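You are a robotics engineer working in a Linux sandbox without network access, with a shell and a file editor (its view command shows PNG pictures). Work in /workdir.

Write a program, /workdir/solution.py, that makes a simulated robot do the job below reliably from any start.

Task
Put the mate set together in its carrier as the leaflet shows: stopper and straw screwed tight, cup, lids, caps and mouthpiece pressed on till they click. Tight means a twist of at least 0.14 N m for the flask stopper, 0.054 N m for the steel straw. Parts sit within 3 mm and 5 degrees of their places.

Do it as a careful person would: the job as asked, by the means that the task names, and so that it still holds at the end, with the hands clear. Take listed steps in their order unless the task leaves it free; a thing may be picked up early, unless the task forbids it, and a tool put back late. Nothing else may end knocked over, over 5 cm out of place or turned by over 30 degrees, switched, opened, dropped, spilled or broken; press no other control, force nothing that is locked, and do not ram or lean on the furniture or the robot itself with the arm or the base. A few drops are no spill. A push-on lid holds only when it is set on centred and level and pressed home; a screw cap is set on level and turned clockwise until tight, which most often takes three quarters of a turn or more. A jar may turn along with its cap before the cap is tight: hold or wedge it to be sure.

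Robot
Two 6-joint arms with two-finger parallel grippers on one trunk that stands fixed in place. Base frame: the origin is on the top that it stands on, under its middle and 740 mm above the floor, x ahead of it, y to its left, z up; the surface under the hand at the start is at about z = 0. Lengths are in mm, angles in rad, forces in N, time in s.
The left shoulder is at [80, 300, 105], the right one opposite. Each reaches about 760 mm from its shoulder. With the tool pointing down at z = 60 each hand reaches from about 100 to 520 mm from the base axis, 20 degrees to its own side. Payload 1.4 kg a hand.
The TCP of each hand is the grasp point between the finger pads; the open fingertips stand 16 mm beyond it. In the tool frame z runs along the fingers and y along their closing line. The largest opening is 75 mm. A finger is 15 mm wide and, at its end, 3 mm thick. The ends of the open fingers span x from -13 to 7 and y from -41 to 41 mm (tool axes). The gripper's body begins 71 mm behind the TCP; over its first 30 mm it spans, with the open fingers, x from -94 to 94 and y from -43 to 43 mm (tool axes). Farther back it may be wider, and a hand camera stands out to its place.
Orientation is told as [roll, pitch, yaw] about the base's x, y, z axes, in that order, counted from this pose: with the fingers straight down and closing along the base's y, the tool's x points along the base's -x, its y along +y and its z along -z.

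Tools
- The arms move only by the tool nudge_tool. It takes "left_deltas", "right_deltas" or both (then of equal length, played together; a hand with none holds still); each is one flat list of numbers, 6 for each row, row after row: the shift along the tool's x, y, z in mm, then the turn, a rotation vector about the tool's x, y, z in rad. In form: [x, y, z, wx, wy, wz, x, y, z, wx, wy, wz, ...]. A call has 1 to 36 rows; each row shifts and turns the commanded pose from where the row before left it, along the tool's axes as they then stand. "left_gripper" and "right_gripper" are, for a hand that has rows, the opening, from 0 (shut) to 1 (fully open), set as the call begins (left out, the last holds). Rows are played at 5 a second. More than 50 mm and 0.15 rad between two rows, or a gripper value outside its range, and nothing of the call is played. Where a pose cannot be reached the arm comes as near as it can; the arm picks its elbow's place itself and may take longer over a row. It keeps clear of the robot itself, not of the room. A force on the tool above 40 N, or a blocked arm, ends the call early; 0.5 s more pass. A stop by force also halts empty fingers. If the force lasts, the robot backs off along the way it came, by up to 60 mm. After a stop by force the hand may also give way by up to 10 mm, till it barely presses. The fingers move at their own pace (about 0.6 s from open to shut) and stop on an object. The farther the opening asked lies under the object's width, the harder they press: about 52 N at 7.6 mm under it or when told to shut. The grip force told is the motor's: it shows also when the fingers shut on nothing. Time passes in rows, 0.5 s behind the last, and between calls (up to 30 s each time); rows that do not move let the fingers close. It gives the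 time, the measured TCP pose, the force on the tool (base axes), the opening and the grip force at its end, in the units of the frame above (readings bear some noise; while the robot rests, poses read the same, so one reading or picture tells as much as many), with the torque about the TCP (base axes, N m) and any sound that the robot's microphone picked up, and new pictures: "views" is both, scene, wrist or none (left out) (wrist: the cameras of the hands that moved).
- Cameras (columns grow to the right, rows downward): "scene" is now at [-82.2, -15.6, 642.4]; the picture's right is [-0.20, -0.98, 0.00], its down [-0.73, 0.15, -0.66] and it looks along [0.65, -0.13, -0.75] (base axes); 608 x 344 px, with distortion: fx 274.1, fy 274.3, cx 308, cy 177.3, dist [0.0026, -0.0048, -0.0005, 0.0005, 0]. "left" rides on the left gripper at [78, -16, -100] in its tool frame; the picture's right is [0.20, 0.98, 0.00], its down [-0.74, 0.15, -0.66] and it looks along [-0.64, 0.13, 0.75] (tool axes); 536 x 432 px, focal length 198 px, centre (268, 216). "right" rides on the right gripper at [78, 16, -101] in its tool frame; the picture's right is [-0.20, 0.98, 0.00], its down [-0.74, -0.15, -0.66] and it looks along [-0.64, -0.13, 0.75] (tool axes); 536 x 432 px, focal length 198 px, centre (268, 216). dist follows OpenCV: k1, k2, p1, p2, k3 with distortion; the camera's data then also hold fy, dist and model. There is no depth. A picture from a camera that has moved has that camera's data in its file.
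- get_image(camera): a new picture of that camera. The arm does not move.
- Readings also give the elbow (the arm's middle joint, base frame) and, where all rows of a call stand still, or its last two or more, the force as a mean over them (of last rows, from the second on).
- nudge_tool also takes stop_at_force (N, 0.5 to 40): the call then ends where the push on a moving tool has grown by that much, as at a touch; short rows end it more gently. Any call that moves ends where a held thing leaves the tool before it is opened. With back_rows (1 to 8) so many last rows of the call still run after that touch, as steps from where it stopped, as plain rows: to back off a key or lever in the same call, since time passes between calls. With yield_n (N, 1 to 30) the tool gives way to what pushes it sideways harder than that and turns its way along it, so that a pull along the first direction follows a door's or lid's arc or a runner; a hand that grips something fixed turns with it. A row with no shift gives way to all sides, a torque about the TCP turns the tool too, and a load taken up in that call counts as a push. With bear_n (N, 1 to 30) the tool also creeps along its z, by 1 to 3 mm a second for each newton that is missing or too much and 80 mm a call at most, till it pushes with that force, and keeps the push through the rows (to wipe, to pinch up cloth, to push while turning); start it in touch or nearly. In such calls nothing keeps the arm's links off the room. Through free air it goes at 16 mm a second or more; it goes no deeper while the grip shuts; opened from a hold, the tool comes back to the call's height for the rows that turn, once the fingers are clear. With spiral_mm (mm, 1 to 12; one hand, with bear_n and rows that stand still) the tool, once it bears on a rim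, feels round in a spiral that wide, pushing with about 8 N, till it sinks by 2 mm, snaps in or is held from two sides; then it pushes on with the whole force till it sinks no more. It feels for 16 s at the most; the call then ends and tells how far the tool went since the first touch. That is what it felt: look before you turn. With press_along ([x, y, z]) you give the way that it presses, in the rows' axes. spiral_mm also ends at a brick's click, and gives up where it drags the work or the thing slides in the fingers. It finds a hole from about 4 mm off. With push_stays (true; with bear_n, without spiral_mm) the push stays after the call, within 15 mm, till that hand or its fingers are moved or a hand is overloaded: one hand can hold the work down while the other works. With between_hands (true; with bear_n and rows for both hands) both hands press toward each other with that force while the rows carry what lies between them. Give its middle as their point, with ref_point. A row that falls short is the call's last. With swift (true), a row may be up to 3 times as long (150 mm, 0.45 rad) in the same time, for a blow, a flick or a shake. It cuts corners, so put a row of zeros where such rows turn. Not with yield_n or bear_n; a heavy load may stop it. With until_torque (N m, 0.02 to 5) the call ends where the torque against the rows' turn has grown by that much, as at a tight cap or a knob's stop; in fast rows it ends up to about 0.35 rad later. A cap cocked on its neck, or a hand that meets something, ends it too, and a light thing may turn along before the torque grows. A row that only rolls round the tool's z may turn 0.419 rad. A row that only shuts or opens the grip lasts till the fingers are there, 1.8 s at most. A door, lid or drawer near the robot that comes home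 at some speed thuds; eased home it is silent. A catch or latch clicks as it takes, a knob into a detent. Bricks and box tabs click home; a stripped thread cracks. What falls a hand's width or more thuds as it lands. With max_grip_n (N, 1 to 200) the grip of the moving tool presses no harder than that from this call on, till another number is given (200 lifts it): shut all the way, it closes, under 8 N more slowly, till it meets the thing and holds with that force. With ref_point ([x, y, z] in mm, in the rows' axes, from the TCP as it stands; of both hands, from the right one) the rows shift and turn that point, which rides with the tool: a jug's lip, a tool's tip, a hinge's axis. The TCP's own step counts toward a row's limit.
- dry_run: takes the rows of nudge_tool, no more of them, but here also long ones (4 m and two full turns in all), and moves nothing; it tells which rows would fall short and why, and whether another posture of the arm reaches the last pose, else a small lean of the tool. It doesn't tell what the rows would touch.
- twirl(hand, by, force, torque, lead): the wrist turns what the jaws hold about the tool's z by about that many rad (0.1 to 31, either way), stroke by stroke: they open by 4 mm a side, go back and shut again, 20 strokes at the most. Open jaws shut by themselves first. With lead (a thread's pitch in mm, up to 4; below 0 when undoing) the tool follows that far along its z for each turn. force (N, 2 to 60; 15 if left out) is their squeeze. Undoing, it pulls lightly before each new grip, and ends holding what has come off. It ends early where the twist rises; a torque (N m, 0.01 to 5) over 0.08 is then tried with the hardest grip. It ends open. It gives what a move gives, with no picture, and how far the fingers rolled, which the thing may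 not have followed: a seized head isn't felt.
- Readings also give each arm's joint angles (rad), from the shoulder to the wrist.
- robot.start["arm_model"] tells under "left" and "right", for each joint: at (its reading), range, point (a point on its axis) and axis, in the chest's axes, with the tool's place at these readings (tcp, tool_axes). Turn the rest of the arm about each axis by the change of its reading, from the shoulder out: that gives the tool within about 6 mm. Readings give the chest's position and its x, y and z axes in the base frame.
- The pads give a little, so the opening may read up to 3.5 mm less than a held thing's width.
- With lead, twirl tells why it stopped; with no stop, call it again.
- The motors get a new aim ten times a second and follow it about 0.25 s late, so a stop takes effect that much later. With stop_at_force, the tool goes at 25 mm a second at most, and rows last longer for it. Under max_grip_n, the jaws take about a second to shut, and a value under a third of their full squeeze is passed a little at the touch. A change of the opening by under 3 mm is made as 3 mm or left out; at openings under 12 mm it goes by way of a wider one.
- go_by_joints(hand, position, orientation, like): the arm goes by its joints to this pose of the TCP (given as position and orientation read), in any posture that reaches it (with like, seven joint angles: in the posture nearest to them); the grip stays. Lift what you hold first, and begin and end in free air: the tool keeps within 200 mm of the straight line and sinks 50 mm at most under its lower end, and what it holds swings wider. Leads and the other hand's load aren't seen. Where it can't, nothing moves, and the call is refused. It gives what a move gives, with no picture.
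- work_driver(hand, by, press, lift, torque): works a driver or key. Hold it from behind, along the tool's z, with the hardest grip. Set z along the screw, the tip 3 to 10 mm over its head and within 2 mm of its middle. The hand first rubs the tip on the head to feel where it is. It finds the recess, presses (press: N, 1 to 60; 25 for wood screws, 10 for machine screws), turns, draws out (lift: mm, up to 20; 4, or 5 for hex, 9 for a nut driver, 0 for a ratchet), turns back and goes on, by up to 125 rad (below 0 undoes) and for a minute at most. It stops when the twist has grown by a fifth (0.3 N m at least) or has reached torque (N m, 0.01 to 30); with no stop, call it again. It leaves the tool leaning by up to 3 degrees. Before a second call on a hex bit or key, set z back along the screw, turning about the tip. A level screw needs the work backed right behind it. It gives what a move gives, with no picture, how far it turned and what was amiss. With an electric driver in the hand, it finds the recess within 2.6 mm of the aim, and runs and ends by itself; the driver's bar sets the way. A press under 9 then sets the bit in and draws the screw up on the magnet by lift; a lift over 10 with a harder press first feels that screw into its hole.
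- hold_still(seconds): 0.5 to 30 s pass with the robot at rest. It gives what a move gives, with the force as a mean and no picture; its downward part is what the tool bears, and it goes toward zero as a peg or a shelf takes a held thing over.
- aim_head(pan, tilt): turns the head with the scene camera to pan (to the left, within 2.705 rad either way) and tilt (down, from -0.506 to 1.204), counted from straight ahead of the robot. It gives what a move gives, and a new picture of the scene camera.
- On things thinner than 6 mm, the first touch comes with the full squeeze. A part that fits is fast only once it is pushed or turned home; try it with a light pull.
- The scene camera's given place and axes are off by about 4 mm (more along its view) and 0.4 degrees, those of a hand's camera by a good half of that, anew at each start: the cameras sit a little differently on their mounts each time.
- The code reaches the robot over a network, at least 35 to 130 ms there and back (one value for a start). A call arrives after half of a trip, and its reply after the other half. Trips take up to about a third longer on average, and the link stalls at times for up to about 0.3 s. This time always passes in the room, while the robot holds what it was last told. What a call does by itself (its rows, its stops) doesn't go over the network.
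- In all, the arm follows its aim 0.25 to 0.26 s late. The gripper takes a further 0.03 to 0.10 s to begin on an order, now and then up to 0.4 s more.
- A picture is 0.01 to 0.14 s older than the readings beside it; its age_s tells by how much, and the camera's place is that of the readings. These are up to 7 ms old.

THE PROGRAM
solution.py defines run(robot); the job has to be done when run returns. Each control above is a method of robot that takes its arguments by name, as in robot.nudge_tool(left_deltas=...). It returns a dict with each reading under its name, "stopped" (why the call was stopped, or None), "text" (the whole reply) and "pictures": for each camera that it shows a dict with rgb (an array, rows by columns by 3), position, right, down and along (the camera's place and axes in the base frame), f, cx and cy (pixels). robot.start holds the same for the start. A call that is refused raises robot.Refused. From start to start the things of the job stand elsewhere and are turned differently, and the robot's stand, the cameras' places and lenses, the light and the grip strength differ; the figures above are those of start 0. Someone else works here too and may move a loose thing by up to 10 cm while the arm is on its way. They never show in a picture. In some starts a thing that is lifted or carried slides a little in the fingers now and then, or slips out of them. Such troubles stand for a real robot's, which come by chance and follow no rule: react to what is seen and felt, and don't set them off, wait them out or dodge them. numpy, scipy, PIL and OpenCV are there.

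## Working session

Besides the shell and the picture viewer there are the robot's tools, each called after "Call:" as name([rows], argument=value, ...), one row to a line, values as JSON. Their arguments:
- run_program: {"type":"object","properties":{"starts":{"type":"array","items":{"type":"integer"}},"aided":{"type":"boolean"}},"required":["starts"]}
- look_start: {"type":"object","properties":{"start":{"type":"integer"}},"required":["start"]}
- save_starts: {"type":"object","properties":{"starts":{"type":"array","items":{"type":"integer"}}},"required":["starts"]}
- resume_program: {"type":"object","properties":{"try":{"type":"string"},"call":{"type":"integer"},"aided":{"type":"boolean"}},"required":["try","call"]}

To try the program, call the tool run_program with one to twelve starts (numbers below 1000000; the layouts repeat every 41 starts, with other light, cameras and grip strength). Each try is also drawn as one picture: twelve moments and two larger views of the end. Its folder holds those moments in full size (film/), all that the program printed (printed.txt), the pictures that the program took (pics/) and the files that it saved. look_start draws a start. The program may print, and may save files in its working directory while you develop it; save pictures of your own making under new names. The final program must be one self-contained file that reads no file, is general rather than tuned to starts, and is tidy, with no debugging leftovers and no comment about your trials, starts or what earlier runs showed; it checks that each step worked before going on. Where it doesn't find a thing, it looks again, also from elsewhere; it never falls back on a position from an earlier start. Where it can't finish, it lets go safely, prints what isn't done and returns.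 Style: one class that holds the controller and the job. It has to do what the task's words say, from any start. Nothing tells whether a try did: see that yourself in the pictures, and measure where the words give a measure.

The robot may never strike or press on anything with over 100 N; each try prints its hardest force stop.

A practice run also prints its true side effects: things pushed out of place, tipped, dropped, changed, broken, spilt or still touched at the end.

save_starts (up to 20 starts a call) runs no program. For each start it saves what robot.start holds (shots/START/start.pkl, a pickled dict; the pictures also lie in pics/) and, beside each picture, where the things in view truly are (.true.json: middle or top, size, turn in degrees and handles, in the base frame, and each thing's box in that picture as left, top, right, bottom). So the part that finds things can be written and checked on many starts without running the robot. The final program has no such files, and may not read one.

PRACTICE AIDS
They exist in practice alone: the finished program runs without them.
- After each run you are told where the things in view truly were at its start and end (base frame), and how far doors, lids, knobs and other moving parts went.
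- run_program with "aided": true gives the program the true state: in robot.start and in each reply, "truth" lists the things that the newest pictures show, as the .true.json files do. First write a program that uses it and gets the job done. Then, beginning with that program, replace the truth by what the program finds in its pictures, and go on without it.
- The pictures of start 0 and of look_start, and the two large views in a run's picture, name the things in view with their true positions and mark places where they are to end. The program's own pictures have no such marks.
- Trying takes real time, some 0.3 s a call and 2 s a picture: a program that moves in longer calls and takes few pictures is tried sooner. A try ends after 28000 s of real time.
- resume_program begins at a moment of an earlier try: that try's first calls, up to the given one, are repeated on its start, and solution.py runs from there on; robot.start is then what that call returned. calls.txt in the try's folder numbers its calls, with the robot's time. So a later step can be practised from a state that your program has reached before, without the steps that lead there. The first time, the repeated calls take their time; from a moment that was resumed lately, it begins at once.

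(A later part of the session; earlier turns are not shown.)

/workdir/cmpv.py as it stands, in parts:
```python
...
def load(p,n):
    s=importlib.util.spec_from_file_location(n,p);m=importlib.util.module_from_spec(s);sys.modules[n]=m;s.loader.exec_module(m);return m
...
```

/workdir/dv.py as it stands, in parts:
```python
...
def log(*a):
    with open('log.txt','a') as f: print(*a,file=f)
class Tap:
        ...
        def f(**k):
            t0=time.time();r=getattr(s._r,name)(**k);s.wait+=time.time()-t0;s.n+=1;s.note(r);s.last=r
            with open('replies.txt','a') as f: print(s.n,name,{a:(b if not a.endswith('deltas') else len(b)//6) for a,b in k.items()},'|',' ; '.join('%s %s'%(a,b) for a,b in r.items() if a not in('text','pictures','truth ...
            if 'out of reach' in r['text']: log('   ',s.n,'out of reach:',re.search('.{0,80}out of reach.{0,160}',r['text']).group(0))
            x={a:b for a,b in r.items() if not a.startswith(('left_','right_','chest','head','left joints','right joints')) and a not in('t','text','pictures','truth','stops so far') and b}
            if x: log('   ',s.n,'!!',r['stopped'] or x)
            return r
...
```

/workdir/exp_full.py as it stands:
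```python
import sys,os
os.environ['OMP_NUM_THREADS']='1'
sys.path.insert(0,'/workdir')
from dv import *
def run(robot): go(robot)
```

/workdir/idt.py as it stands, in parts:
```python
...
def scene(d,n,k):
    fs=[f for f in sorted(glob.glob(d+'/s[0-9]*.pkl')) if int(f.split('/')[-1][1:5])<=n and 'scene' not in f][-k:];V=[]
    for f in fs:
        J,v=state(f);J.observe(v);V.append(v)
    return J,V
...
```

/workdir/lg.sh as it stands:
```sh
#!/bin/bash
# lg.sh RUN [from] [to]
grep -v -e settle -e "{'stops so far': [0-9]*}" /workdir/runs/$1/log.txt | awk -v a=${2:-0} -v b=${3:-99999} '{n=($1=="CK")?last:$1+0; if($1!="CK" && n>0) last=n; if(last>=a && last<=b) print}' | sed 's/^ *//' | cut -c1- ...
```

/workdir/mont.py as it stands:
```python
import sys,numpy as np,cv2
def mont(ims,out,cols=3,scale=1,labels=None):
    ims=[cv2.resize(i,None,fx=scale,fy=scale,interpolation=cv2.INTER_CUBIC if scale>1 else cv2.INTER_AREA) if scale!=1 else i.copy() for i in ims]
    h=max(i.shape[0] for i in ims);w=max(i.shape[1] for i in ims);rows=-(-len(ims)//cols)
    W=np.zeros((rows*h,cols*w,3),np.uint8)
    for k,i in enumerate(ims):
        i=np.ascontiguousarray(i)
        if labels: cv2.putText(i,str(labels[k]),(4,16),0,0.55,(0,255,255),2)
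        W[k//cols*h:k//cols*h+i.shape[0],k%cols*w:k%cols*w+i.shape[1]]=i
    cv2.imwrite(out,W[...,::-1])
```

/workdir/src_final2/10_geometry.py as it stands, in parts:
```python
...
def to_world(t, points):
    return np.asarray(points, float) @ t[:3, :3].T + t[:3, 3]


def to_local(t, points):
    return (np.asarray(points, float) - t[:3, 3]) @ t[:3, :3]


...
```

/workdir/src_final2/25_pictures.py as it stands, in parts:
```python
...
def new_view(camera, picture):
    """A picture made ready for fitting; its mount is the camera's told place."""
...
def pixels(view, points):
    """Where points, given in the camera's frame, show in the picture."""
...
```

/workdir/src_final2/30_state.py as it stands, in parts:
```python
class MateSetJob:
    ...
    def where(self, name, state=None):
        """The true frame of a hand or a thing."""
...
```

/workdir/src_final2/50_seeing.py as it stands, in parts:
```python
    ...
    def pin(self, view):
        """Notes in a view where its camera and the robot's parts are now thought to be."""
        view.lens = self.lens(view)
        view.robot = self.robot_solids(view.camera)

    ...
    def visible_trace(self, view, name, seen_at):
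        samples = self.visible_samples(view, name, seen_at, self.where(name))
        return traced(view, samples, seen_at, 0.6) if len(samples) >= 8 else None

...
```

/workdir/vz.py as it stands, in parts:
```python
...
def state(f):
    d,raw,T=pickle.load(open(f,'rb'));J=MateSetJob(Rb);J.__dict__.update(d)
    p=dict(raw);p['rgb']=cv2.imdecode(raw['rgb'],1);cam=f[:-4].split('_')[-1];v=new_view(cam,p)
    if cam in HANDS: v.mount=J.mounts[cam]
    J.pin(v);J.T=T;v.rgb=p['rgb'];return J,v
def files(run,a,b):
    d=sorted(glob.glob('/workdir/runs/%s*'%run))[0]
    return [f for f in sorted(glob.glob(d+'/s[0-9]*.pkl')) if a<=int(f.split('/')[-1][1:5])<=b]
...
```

View /workdir/v/a.png

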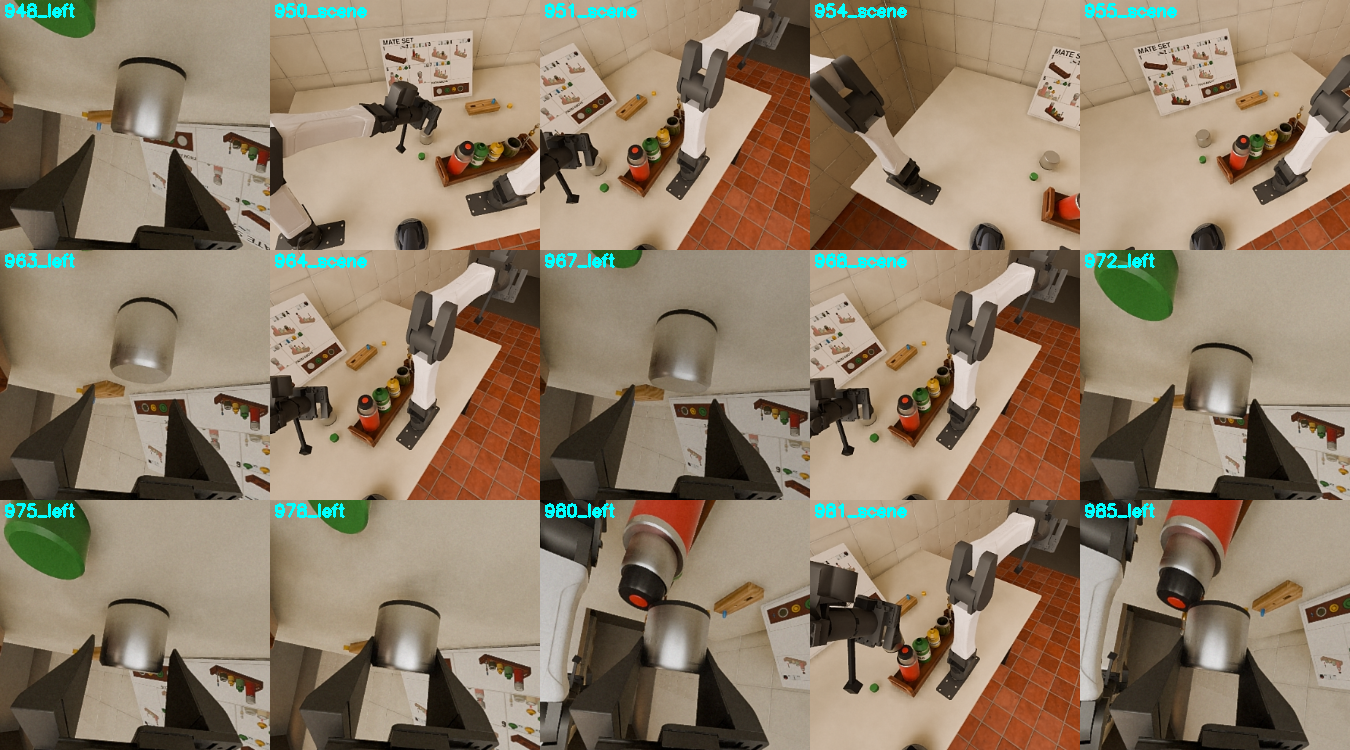

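```bash
cd /workdir && for d in runs/048*; do echo -n "${d: -3}:$(wc -l < $d/calls.txt)/$(ls $d/pics | sed 's/_.*//' | sort -n | tail -1) "; done; echo; python - <<'EOF'
import glob
P=sorted(int(f.split('/')[-1].split('_')[0]) for f in glob.glob('runs/048_start433/pics/*scene.png'))[1:]
C=[int(l.split()[0]) for l in open('runs/048_start433/calls.txt') if 'aim_head' in l]
print([(c,p-c) for c,p in zip(C,P)][:34])
EOF
cp exp_full.py solution.py
```

```text
412:888/939 415:1012/1063 418:851/901 419:962/1014 422:1225/1275 423:874/921 427:892/942 429:982/1033 433:1544/1602 434:1008/1058 440:869/920 442:1210/1261 
[(5, 2), (6, 2), (7, 2), (12, 4), (22, 7), (34, 11), (62, 17), (96, 23), (97, 23), (101, 24), (102, 24), (145, 29), (182, 32), (235, 36), (240, 36), (241, 36), (243, 36), (244, 36), (285, 38), (403, 44), (563, 49), (603, 50), (633, 50), (677, 51), (724, 52), (756, 52), (787, 52), (818, 52), (849, 52), (882, 52), (886, 52), (898, 52), (899, 52), (902, 52)]
```

Call:
run_program(starts=[433,474,515], aided=true)

```text
start 433: the program ran to its end; ended at 2043 s after 908 calls; force stops 0; side effects: none; picture: runs/049_start433/film.png
truly, at the start (base frame, mm): mate carrier middle [212.0, -311.0, 37.0], turned -86.0 degrees; red flask middle [514.0, -140.0, 93.0], turned 108.0 degrees; yerba tin middle [500.0, 179.0, 50.0], turned 50.0 degrees; sugar tin middle [398.0, -463.0, 39.0], turned -84.0 degrees; wooden mate cup middle [346.0, -225.0, 44.0], turned 99.0 degrees; straw filter middle [548.0, -611.0, 26.0], turned 20.0 degrees; flask stopper middle [344.0, -348.0, 16.0], turned 91.0 degrees; steel flask cup middle [352.0, -117.0, 27.0], turned 69.0 degrees; green pouring lid middle [521.0, 46.0, 21.0], turned -126.0 degrees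; green spout cap middle [272.0, -83.0, 9.0], turned 129.0 degrees; yellow pouring lid middle [540.0, -720.0, 21.0], turned -138.0 degrees; yellow spout cap middle [465.0, -558.0, 9.0], turned 47.0 degrees; steel straw middle [479.0, -420.0, 72.0], turned -89.0 degrees; blue mouthpiece middle [480.0, -470.0, 42.0], turned -89.0 degrees; straw holder middle [479.0, -420.0, 20.0], turned 1.0 degrees
truly, at the end (base frame, mm): mate carrier middle [212.0, -311.0, 37.0], turned -86.0 degrees; red flask middle [203.0, -188.0, 107.0], turned 86.0 degrees; yerba tin middle [209.0, -265.0, 64.0], turned -10.0 degrees; sugar tin middle [214.0, -336.0, 53.0], turned -102.0 degrees; wooden mate cup middle [218.0, -403.0, 58.0], turned -18.0 degrees; straw filter middle [222.0, -457.0, 40.0], turned 92.0 degrees; steel flask cup middle [203.0, -188.0, 198.0], turned 50.0 degrees; green pouring lid middle [209.0, -265.0, 128.0], turned -143.0 degrees; green spout cap middle [209.0, -265.0, 145.0], turned -159.0 degrees; yellow pouring lid middle [214.0, -336.0, 106.0], turned -145.0 degrees; yellow spout cap middle [214.0, -336.0, 123.0], turned 66.0 degrees; steel straw middle [222.0, -457.0, 122.0], turned -108.0 degrees; blue mouthpiece middle [222.0, -457.0, 185.0], turned -111.0 degrees
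Setback: the sugar tin is not where it was.
The mate set is put together.

start 474: the program ran to its end; ended at 2123 s after 972 calls; force stops 0; side effects: none; picture: runs/049_start474/film.png
truly, at the start (base frame, mm): mate carrier middle [212.0, -311.0, 37.0], turned -86.0 degrees; red flask middle [514.0, -140.0, 93.0], turned 108.0 degrees; yerba tin middle [500.0, 179.0, 50.0], turned 50.0 degrees; sugar tin middle [398.0, -463.0, 39.0], turned -84.0 degrees; wooden mate cup middle [346.0, -225.0, 44.0], turned 99.0 degrees; straw filter middle [548.0, -611.0, 26.0], turned 20.0 degrees; flask stopper middle [344.0, -348.0, 16.0], turned 91.0 degrees; steel flask cup middle [352.0, -117.0, 27.0], turned 69.0 degrees; green pouring lid middle [521.0, 46.0, 21.0], turned -126.0 degrees; green spout cap middle [272.0, -83.0, 9.0], turned 129.0 degrees; yellow pouring lid middle [540.0, -720.0, 21.0], turned -138.0 degrees; yellow spout cap middle [465.0, -558.0, 9.0], turned 47.0 degrees; steel straw middle [479.0, -420.0, 72.0], turned -89.0 degrees; blue mouthpiece middle [480.0, -470.0, 42.0], turned -89.0 degrees; straw holder middle [479.0, -420.0, 20.0], turned 1.0 degrees
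truly, at the end (base frame, mm): mate carrier middle [212.0, -311.0, 37.0], turned -86.0 degrees; red flask middle [203.0, -188.0, 107.0], turned 83.0 degrees; yerba tin middle [209.0, -266.0, 64.0], turned -11.0 degrees; sugar tin middle [213.0, -336.0, 53.0], turned -117.0 degrees; wooden mate cup middle [217.0, -403.0, 58.0], turned 30.0 degrees; straw filter middle [222.0, -457.0, 40.0], turned 93.0 degrees; steel flask cup middle [203.0, -188.0, 198.0], turned 53.0 degrees; green pouring lid middle [209.0, -266.0, 128.0], turned -144.0 degrees; green spout cap middle [209.0, -266.0, 145.0], turned -127.0 degrees; yellow pouring lid middle [213.0, -336.0, 106.0], turned -145.0 degrees; yellow spout cap middle [213.0, -336.0, 123.0], turned 66.0 degrees; steel straw middle [222.0, -457.0, 122.0], turned -105.0 degrees; blue mouthpiece middle [222.0, -457.0, 185.0], turned -112.0 degrees
Setback: a thing was moved.
Setback: the filter does not sit in its place.
The mate set is put together.

start 515: the program ran to its end; ended at 1983 s after 876 calls; force stops 0; side effects: none; picture: runs/049_start515/film.png
truly, at the start (base frame, mm): mate carrier middle [212.0, -311.0, 37.0], turned -86.0 degrees; red flask middle [514.0, -140.0, 93.0], turned 108.0 degrees; yerba tin middle [500.0, 179.0, 50.0], turned 50.0 degrees; sugar tin middle [398.0, -463.0, 39.0], turned -84.0 degrees; wooden mate cup middle [346.0, -225.0, 44.0], turned 99.0 degrees; straw filter middle [548.0, -611.0, 26.0], turned 20.0 degrees; flask stopper middle [344.0, -348.0, 16.0], turned 91.0 degrees; steel flask cup middle [352.0, -117.0, 27.0], turned 69.0 degrees; green pouring lid middle [521.0, 46.0, 21.0], turned -126.0 degrees; green spout cap middle [272.0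, -83.0, 9.0], turned 129.0 degrees; yellow pouring lid middle [540.0, -720.0, 21.0], turned -138.0 degrees; yellow spout cap middle [465.0, -558.0, 9.0], turned 47.0 degrees; steel straw middle [479.0, -420.0, 72.0], turned -89.0 degrees; straw holder middle [479.0, -420.0, 20.0], turned 1.0 degrees
truly, at the end (base frame, mm): mate carrier middle [212.0, -311.0, 37.0], turned -86.0 degrees; red flask middle [203.0, -189.0, 107.0], turned 90.0 degrees; yerba tin middle [209.0, -265.0, 64.0], turned -10.0 degrees; sugar tin middle [213.0, -336.0, 53.0], turned -118.0 degrees; wooden mate cup middle [217.0, -402.0, 58.0], turned -18.0 degrees; straw filter middle [222.0, -457.0, 40.0], turned 91.0 degrees; steel flask cup middle [203.0, -189.0, 198.0], turned 51.0 degrees; green pouring lid middle [209.0, -265.0, 128.0], turned -143.0 degrees; green spout cap middle [209.0, -265.0, 145.0], turned -149.0 degrees; yellow pouring lid middle [213.0, -336.0, 106.0], turned -146.0 degrees; yellow spout cap middle [213.0, -336.0, 123.0], turned 66.0 degrees; steel straw middle [222.0, -457.0, 122.0], turned -109.0 degrees; blue mouthpiece middle [222.0, -457.0, 185.0], turned -112.0 degrees
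The mate set is put together.
```

```bash
cd /workdir && cp job.py solution.py; python - <<'EOF'
import glob,cv2,numpy as np
from mont import mont
F=[f for f in sorted(glob.glob('runs/048_start433/pics/*.png'),key=lambda f:int(f.split('/')[-1].split('_')[0])) if 726<=int(f.split('/')[-1].split('_')[0])<=812]
print([f.split('/')[-1][:-4] for f in F])
F=[f for f in F if 'scene' not in f and int(f.split('/')[-1].split('_')[0])>=744][:15]
ims=[]
for f in F:
    im=cv2.imread(f)[:,:,::-1]
    im=cv2.resize(im[0:330,90:446][::-1,::-1],(270,250))
    ims.append(im)
mont(ims,'v/a.png',5,1,[f.split('/')[-1][:-4] for f in F])
EOF
```

```text
['727_right', '727_left', '728_scene', '731_left', '734_left', '737_left', '739_left', '742_left', '744_left', '749_left', '754_left', '759_left', '764_left', '770_left', '773_left', '775_left', '776_scene', '781_left', '786_left', '791_left', '796_left', '801_left', '805_left', '807_left', '808_scene']
```

View /workdir/v/a.png

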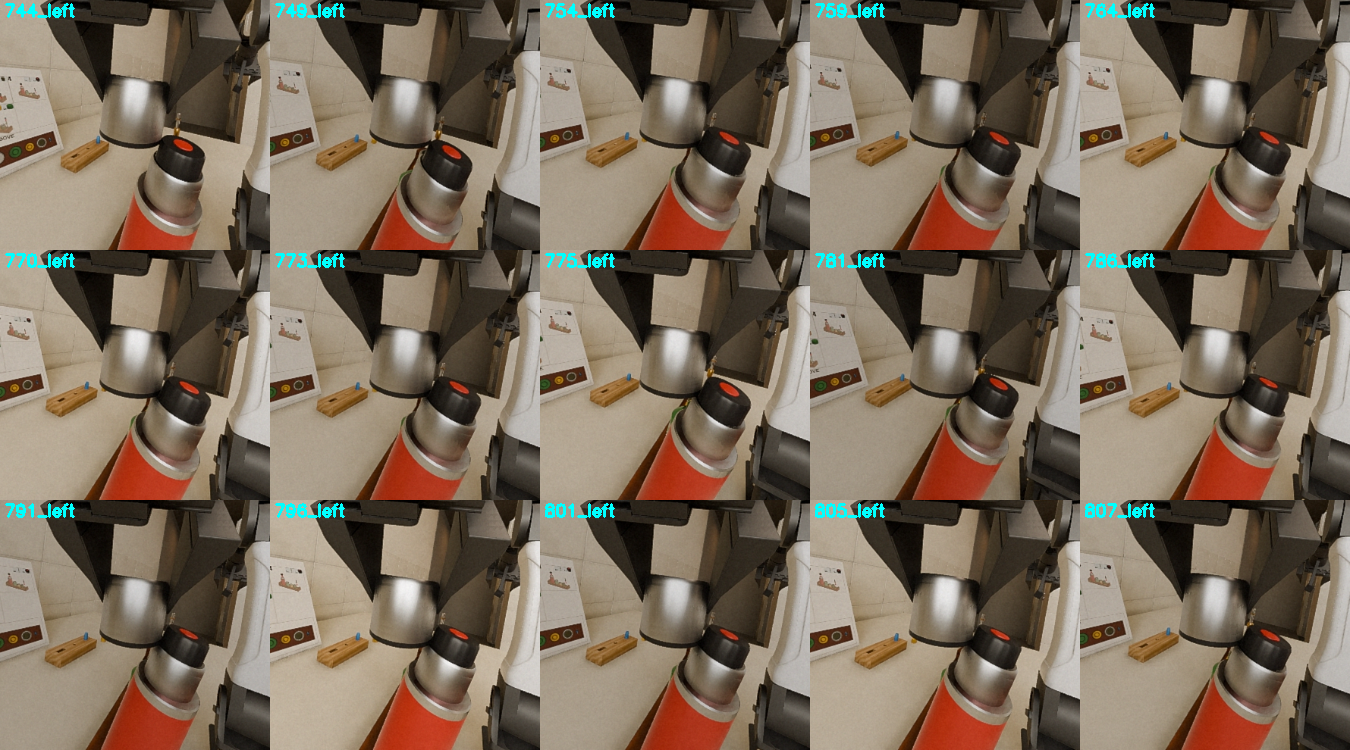

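```bash
cd /workdir && cat runs/048_start433/pics/744_left.json | cut -c1-500; echo; cat > /tmp/g1.py <<'EOF'
import sys,json; sys.path.insert(0,'/workdir')
from vz import *
n=[int(l.split()[0]) for l in open('/workdir/runs/049_start433/log.txt') if 'ASSEMBLE steel cup' in l][0]
f0=[f for f in files('049_start433',n,n+3) if 'scene' in f][0]
d,raw,T=pickle.load(open(f0,'rb'));print(n,f0,[k for k in raw])
def pic(k):
    p=dict(raw);j=json.load(open('/workdir/runs/048_start433/pics/%s.json'%k))
    p.update({a:j[a] for a in ('position','right','down','along')});p['rgb']=cv2.imread('/workdir/runs/048_start433/pics/%s.png'%k)[:,:,::-1].copy();return p
ims=[];L=[]
K=sorted((f.split('/')[-1][:-4] for f in glob.glob('/workdir/runs/048_start433/pics/*scene.png')),key=lambda k:int(k.split('_')[0]))
for k in [k for k in K if 440<int(k.split('_')[0])<1060][:12]:
    J,v=state(f0);p=pic(k);v=new_view('scene',p);J.pin(v)
    im=p['rgb'].copy();c=pixels(v,to_local(v.lens,to_world(J.where('flask'),[[0,-0,90]])))[0];s=2.5;M=np.array([[s,0,110-s*c[0]],[0,s,130-s*c[1]]]);im=cv2.warpAffine(im,M,(300,260),flags=cv2.INTER_CUBIC)
    for name in('flask','carrier'):
        tr=J.visible_trace(v,name,np.linalg.inv(v.lens)@J.where(name))
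        if tr:
            for q in tr.at: cv2.circle(im,tuple((M@[*q,1]).round().astype(int).tolist()),1,(0,255,0),-1)
    ims.append(im);L.append(k)
mont(ims,'v/a.png',4,1,L)
EOF
python /tmp/g1.py
```

```text
{"position": [168.3, -55.2, 274.2], "right": [0.9057, 0.415, -0.0865], "down": [0.1194, -0.0538, 0.9913], "along": [0.4067, -0.9083, -0.0983], "f": 197.8, "cx": 268.0, "cy": 216.0, "age_s": 0.054}

684 /workdir/runs/049_start433/s0685_scene.pkl ['position', 'right', 'down', 'along', 'f', 'cx', 'cy', 'fy', 'dist', 'model', 'age_s', 'rgb']
```

View /workdir/v/a.png

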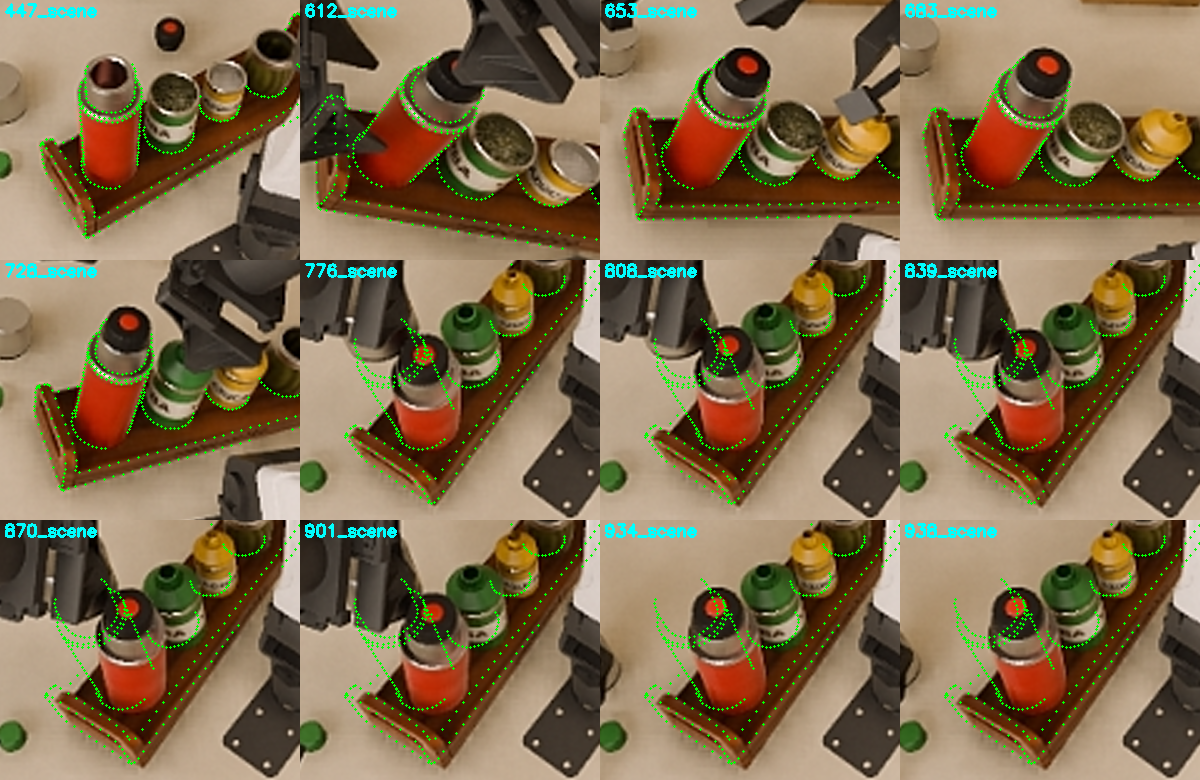

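```bash
cd /workdir; sed -n 675,693p runs/048_start433/calls.txt | awk '{printf "%s:%s%s ", $1,$2,($4=="nudge_tool"?"":"("$4")")}'; echo; python - <<'EOF'
import glob,cv2,numpy as np,json
from mont import mont
K=['727_right','727_left','731_left','737_left','742_left','744_left']
ims=[cv2.resize(cv2.imread('runs/048_start433/pics/%s.png'%k)[::-1,::-1,::-1],(402,324)) for k in K]
for k in K: print(k,json.load(open('runs/048_start433/pics/%s.json'%k))['position'])
mont(ims,'v/a.png',3,1,K)
EOF
./lg.sh 049_start433 676 725 | grep -v "^CK" | cut -c1-150
```

```text
675:1550.2 676:1551.0 677:1553.3(aim_head) 678:1561.0 679:1563.8 680:1564.6 681:1567.3 682:1569.6 683:1570.4 684:1573.1 685:1574.8 686:1575.6 687:1578.3 688:1579.2 689:1581.4 690:1583.0 691:1583.9 692:1590.1 693:1591.0 
727_right [132.2, -363.0, 225.1]
727_left [338.1, -48.8, 191.3]
731_left [266.8, -10.2, 94.5]
737_left [270.9, -9.2, 61.1]
742_left [269.2, -6.2, 85.4]
744_left [168.3, -55.2, 274.2]
678 !! {'heard': 'snap'}
684 PRESSED green lid push 17
684 green lid DONE off [-0.  -0.1  0. ] lean 0.6 true [0. 0.] dz -0.3 tilt 0
684 ASSEMBLE steel cup
685 plan left merit 7.5 [ 348.12 -107.33   41.54   -0.96    0.8 ] [ 201.49 -177.63  212.63   -1.28    0.8 ] flask 0.2s
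701 picked F[-0. -0. -1.] T[-0.01 -0.05  0.01] op 56.9 g 36 steel cup yaw 69 z 25 tilt 1 xy [351.0, -113.0] pinch [-0.8  1.  31. ]
716 steel cup lined up 1 cams off [ 0.2 -0.  30.8] lean 0.1 true [ 1. -1.] dz 30.0 tilt 0
719 steel cup lowered F[1. 1. 1.] T[ 0.01  0.04 -0.01] op 56.9 g 36 off [-0.4  0.4 28.3] lean 0.3 true [ 1. -1.] dz 28.0 tilt 1
```

View /workdir/v/a.png

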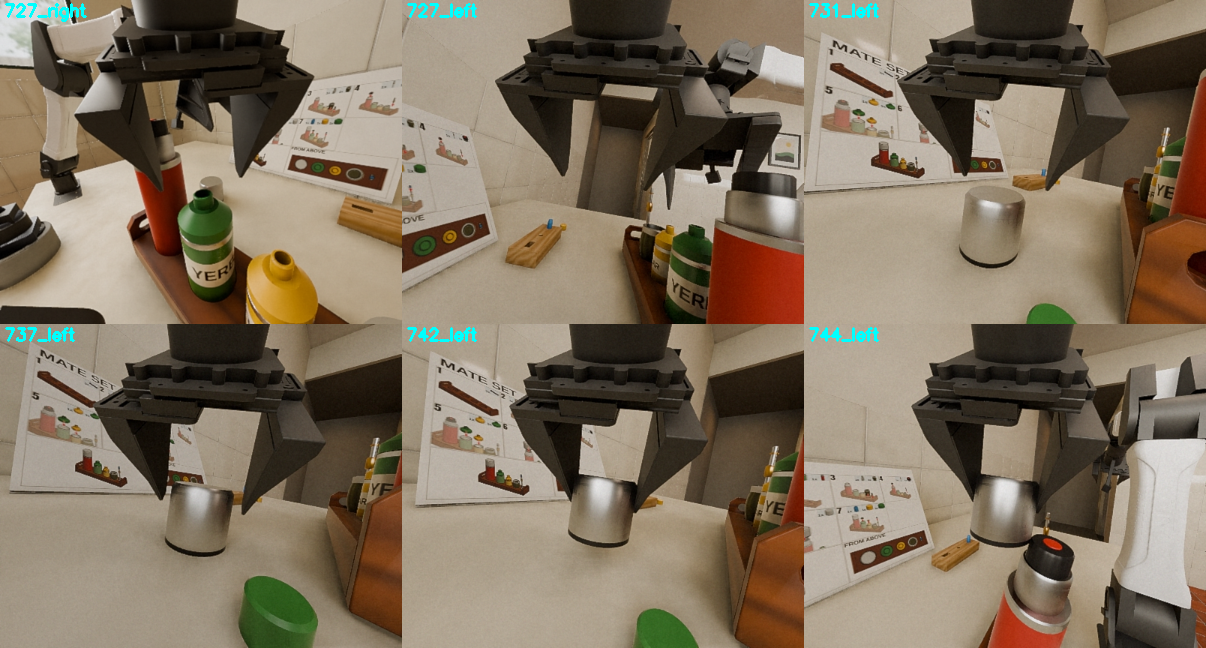

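```bash
cd /workdir && md5sum solution.py job.py && wc -l solution.py && ls src src_final2
```

```text
dc703a2ca2cbaaa8c60008b5ebf6bb94  solution.py
dc703a2ca2cbaaa8c60008b5ebf6bb94  job.py
2401 solution.py
src:
10_geometry.py
20_shapes.py
22_parts.py
25_pictures.py
30_state.py
40_motion.py
50_seeing.py
55_plans.py
60_handling.py
80_job.py

src_final2:
10_geometry.py
20_shapes.py
22_parts.py
25_pictures.py
30_state.py
40_motion.py
50_seeing.py
55_plans.py
60_handling.py
80_job.py
```

```bash
cd /workdir && cat src/80_job.py
```

```text
    # ------------------------------------------------------------------------------------------------------- the job

    def sits(self, name, play=0.0):
        """Whether a part is seen to be on its base, at its seat or up to the play above it."""
        if self.lost(name) or self.things[name].parent != PARTS[name].base:
            return False
        place, lean = self.offset(name, PARTS[name])
        return np.linalg.norm(place - np.clip(place[2], 0, play) * UP) < 2.8 and lean < 4 * DEG

    def take(self, name, planner):
        """Picks up a part for the leg that the planner gives."""
        if name == "filter" and upright(self.where(name)):
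            self.orient(name, self.look_around(name, to_world(self.where(name), 22 * UP), 4))
        leg = planner(name)
        if not leg:
            (self.fallen if name in self.strayed else self.strayed).add(name)
            raise self.cramped(f"no way to bring the {name} to its place")
        self.pick(name, leg)
        return leg

    def stage(self, name):
        """Moves a part aside early if the parts before it, once in the carrier, would bar the way to it."""
        if name in self.fallen:
            self.find(name)
        later = self.foreseen(name)
        leg = upright(self.where(name)) and later.plan(name)
        least = leg.merit + 5 if leg else -50
        if least < 10 and upright(self.where(name)) and self.relay(name, later, least):
            self.find(name)
            self.set_down(name, self.take(name, lambda name: self.relay(name, self.foreseen(name), least - 3)))

    def assemble(self, name):
        """Brings a part to its seat, makes it fast and checks that it sits there."""
        part = PARTS[name]
        for _ in range(6):
            self.find(name)
            if name in self.fastened or self.sits(name, part.rest * (part.fit == "push")):
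                break
            leg = self.take(name, self.plan)
            if leg.goal is part:
                {"loose": self.set_down, "push": self.press, "screw": self.start_thread}[part.fit](name, leg)
                break
            self.set_down(name, leg)
        if part.fit == "screw" and name in self.fastened:
            self.screw(name)
        if part.fit == "push" and name not in self.fastened and self.sits(name, part.rest):
            self.press_anew(name)
        if not self.sits(name) or (part.fit != "loose" and name not in self.fastened):
            raise RuntimeError(f"the {name} does not sit in its place")
        self.left.remove(name)
        self.caution = CAUTION

    def attempt(self, action, *arguments):
        """Tells whether an action went through, and notes why if it did not."""
        try:
            action(*arguments)
            return True
        except (RuntimeError, LookupError, ValueError, self.robot.Refused) as setback:
            self.reason = setback
            return False

    def unload(self, hand):
        """Puts the part that a hand holds back where it came from, or else somewhere on the table."""
        name = self.held(hand)
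        for leg in [self.way_back] * 2 + self.ways_down(hand, name)[:3]:
            if not self.grips(hand, name) or self.attempt(self.set_down, name, leg):
                break
            self.move(hand, frame(30 * UP) @ self.where(hand), stride=10)
        if self.held(hand):
            if self.grips(hand, name):
                height = outline_of(name, self.where(name))[:, 2].min()
                self.move(hand, frame(-height * UP) @ self.where(hand), stride=8, stop_at_force=8)
            goals = [goal for goal in (PARTS[name], self.way_back.goal)
                     if goal.base and np.linalg.norm(self.offset(name, goal)[0][:2]) < 8]
            if goals:
                self.put(name, self.seat_of(goals[0], goals[0].rest), [1, 1, 3, 0.03, 0.03, 0], goals[0].base)
            else:
                self.stand(name, standing(*self.where(name)[:2, 3]))
            self.fallen.add(name)

    def recover(self):
        """Empties the hands safely and takes them up."""
        for hand in sorted(HANDS, key=lambda hand: self.held(hand) is not None):
            if self.held(hand):
                self.unload(hand)
            if self.reading[hand + "_gripper_force"] > 3:
                self.set_fingers(hand, min(self.opening[hand] + 16, WIDEST))
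            self.rise(hand, np.clip(270 - self.where(hand)[2, 3], 5, 70))

    def persist(self, action, *arguments):
        """Tries an action up to three times, emptying the hands after each setback; tells whether it went through."""
        for _ in range(3):
            if self.attempt(action, *arguments):
                return True
            print(f"Setback: {self.reason}.")
            self.attempt(self.recover)
        return False

    def run(self):
        """Does the steps in their order; a part that fails is tried again after the others of its step."""
        self.persist(self.survey)
        for name in [name for step in STEPS[1:] for name in step if name in self.things]:
            self.persist(self.stage, name)
        for step in STEPS:
            for name in step * 3:
                if name in self.left:
                    self.persist(self.assemble, name)
            if set(step) & set(self.left) - self.fastened:
                break
        if "mouthpiece" not in self.left and not self.persist(self.straighten):
            self.left.append("filter")
        report = f"Not done: {', '.join(self.left)} ({self.reason})." if self.left else "The mate set is put together."
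        for hand in HANDS:
            self.attempt(self.park, hand)
        print(report)


def run(robot):
    MateSetJob(robot).run()
```

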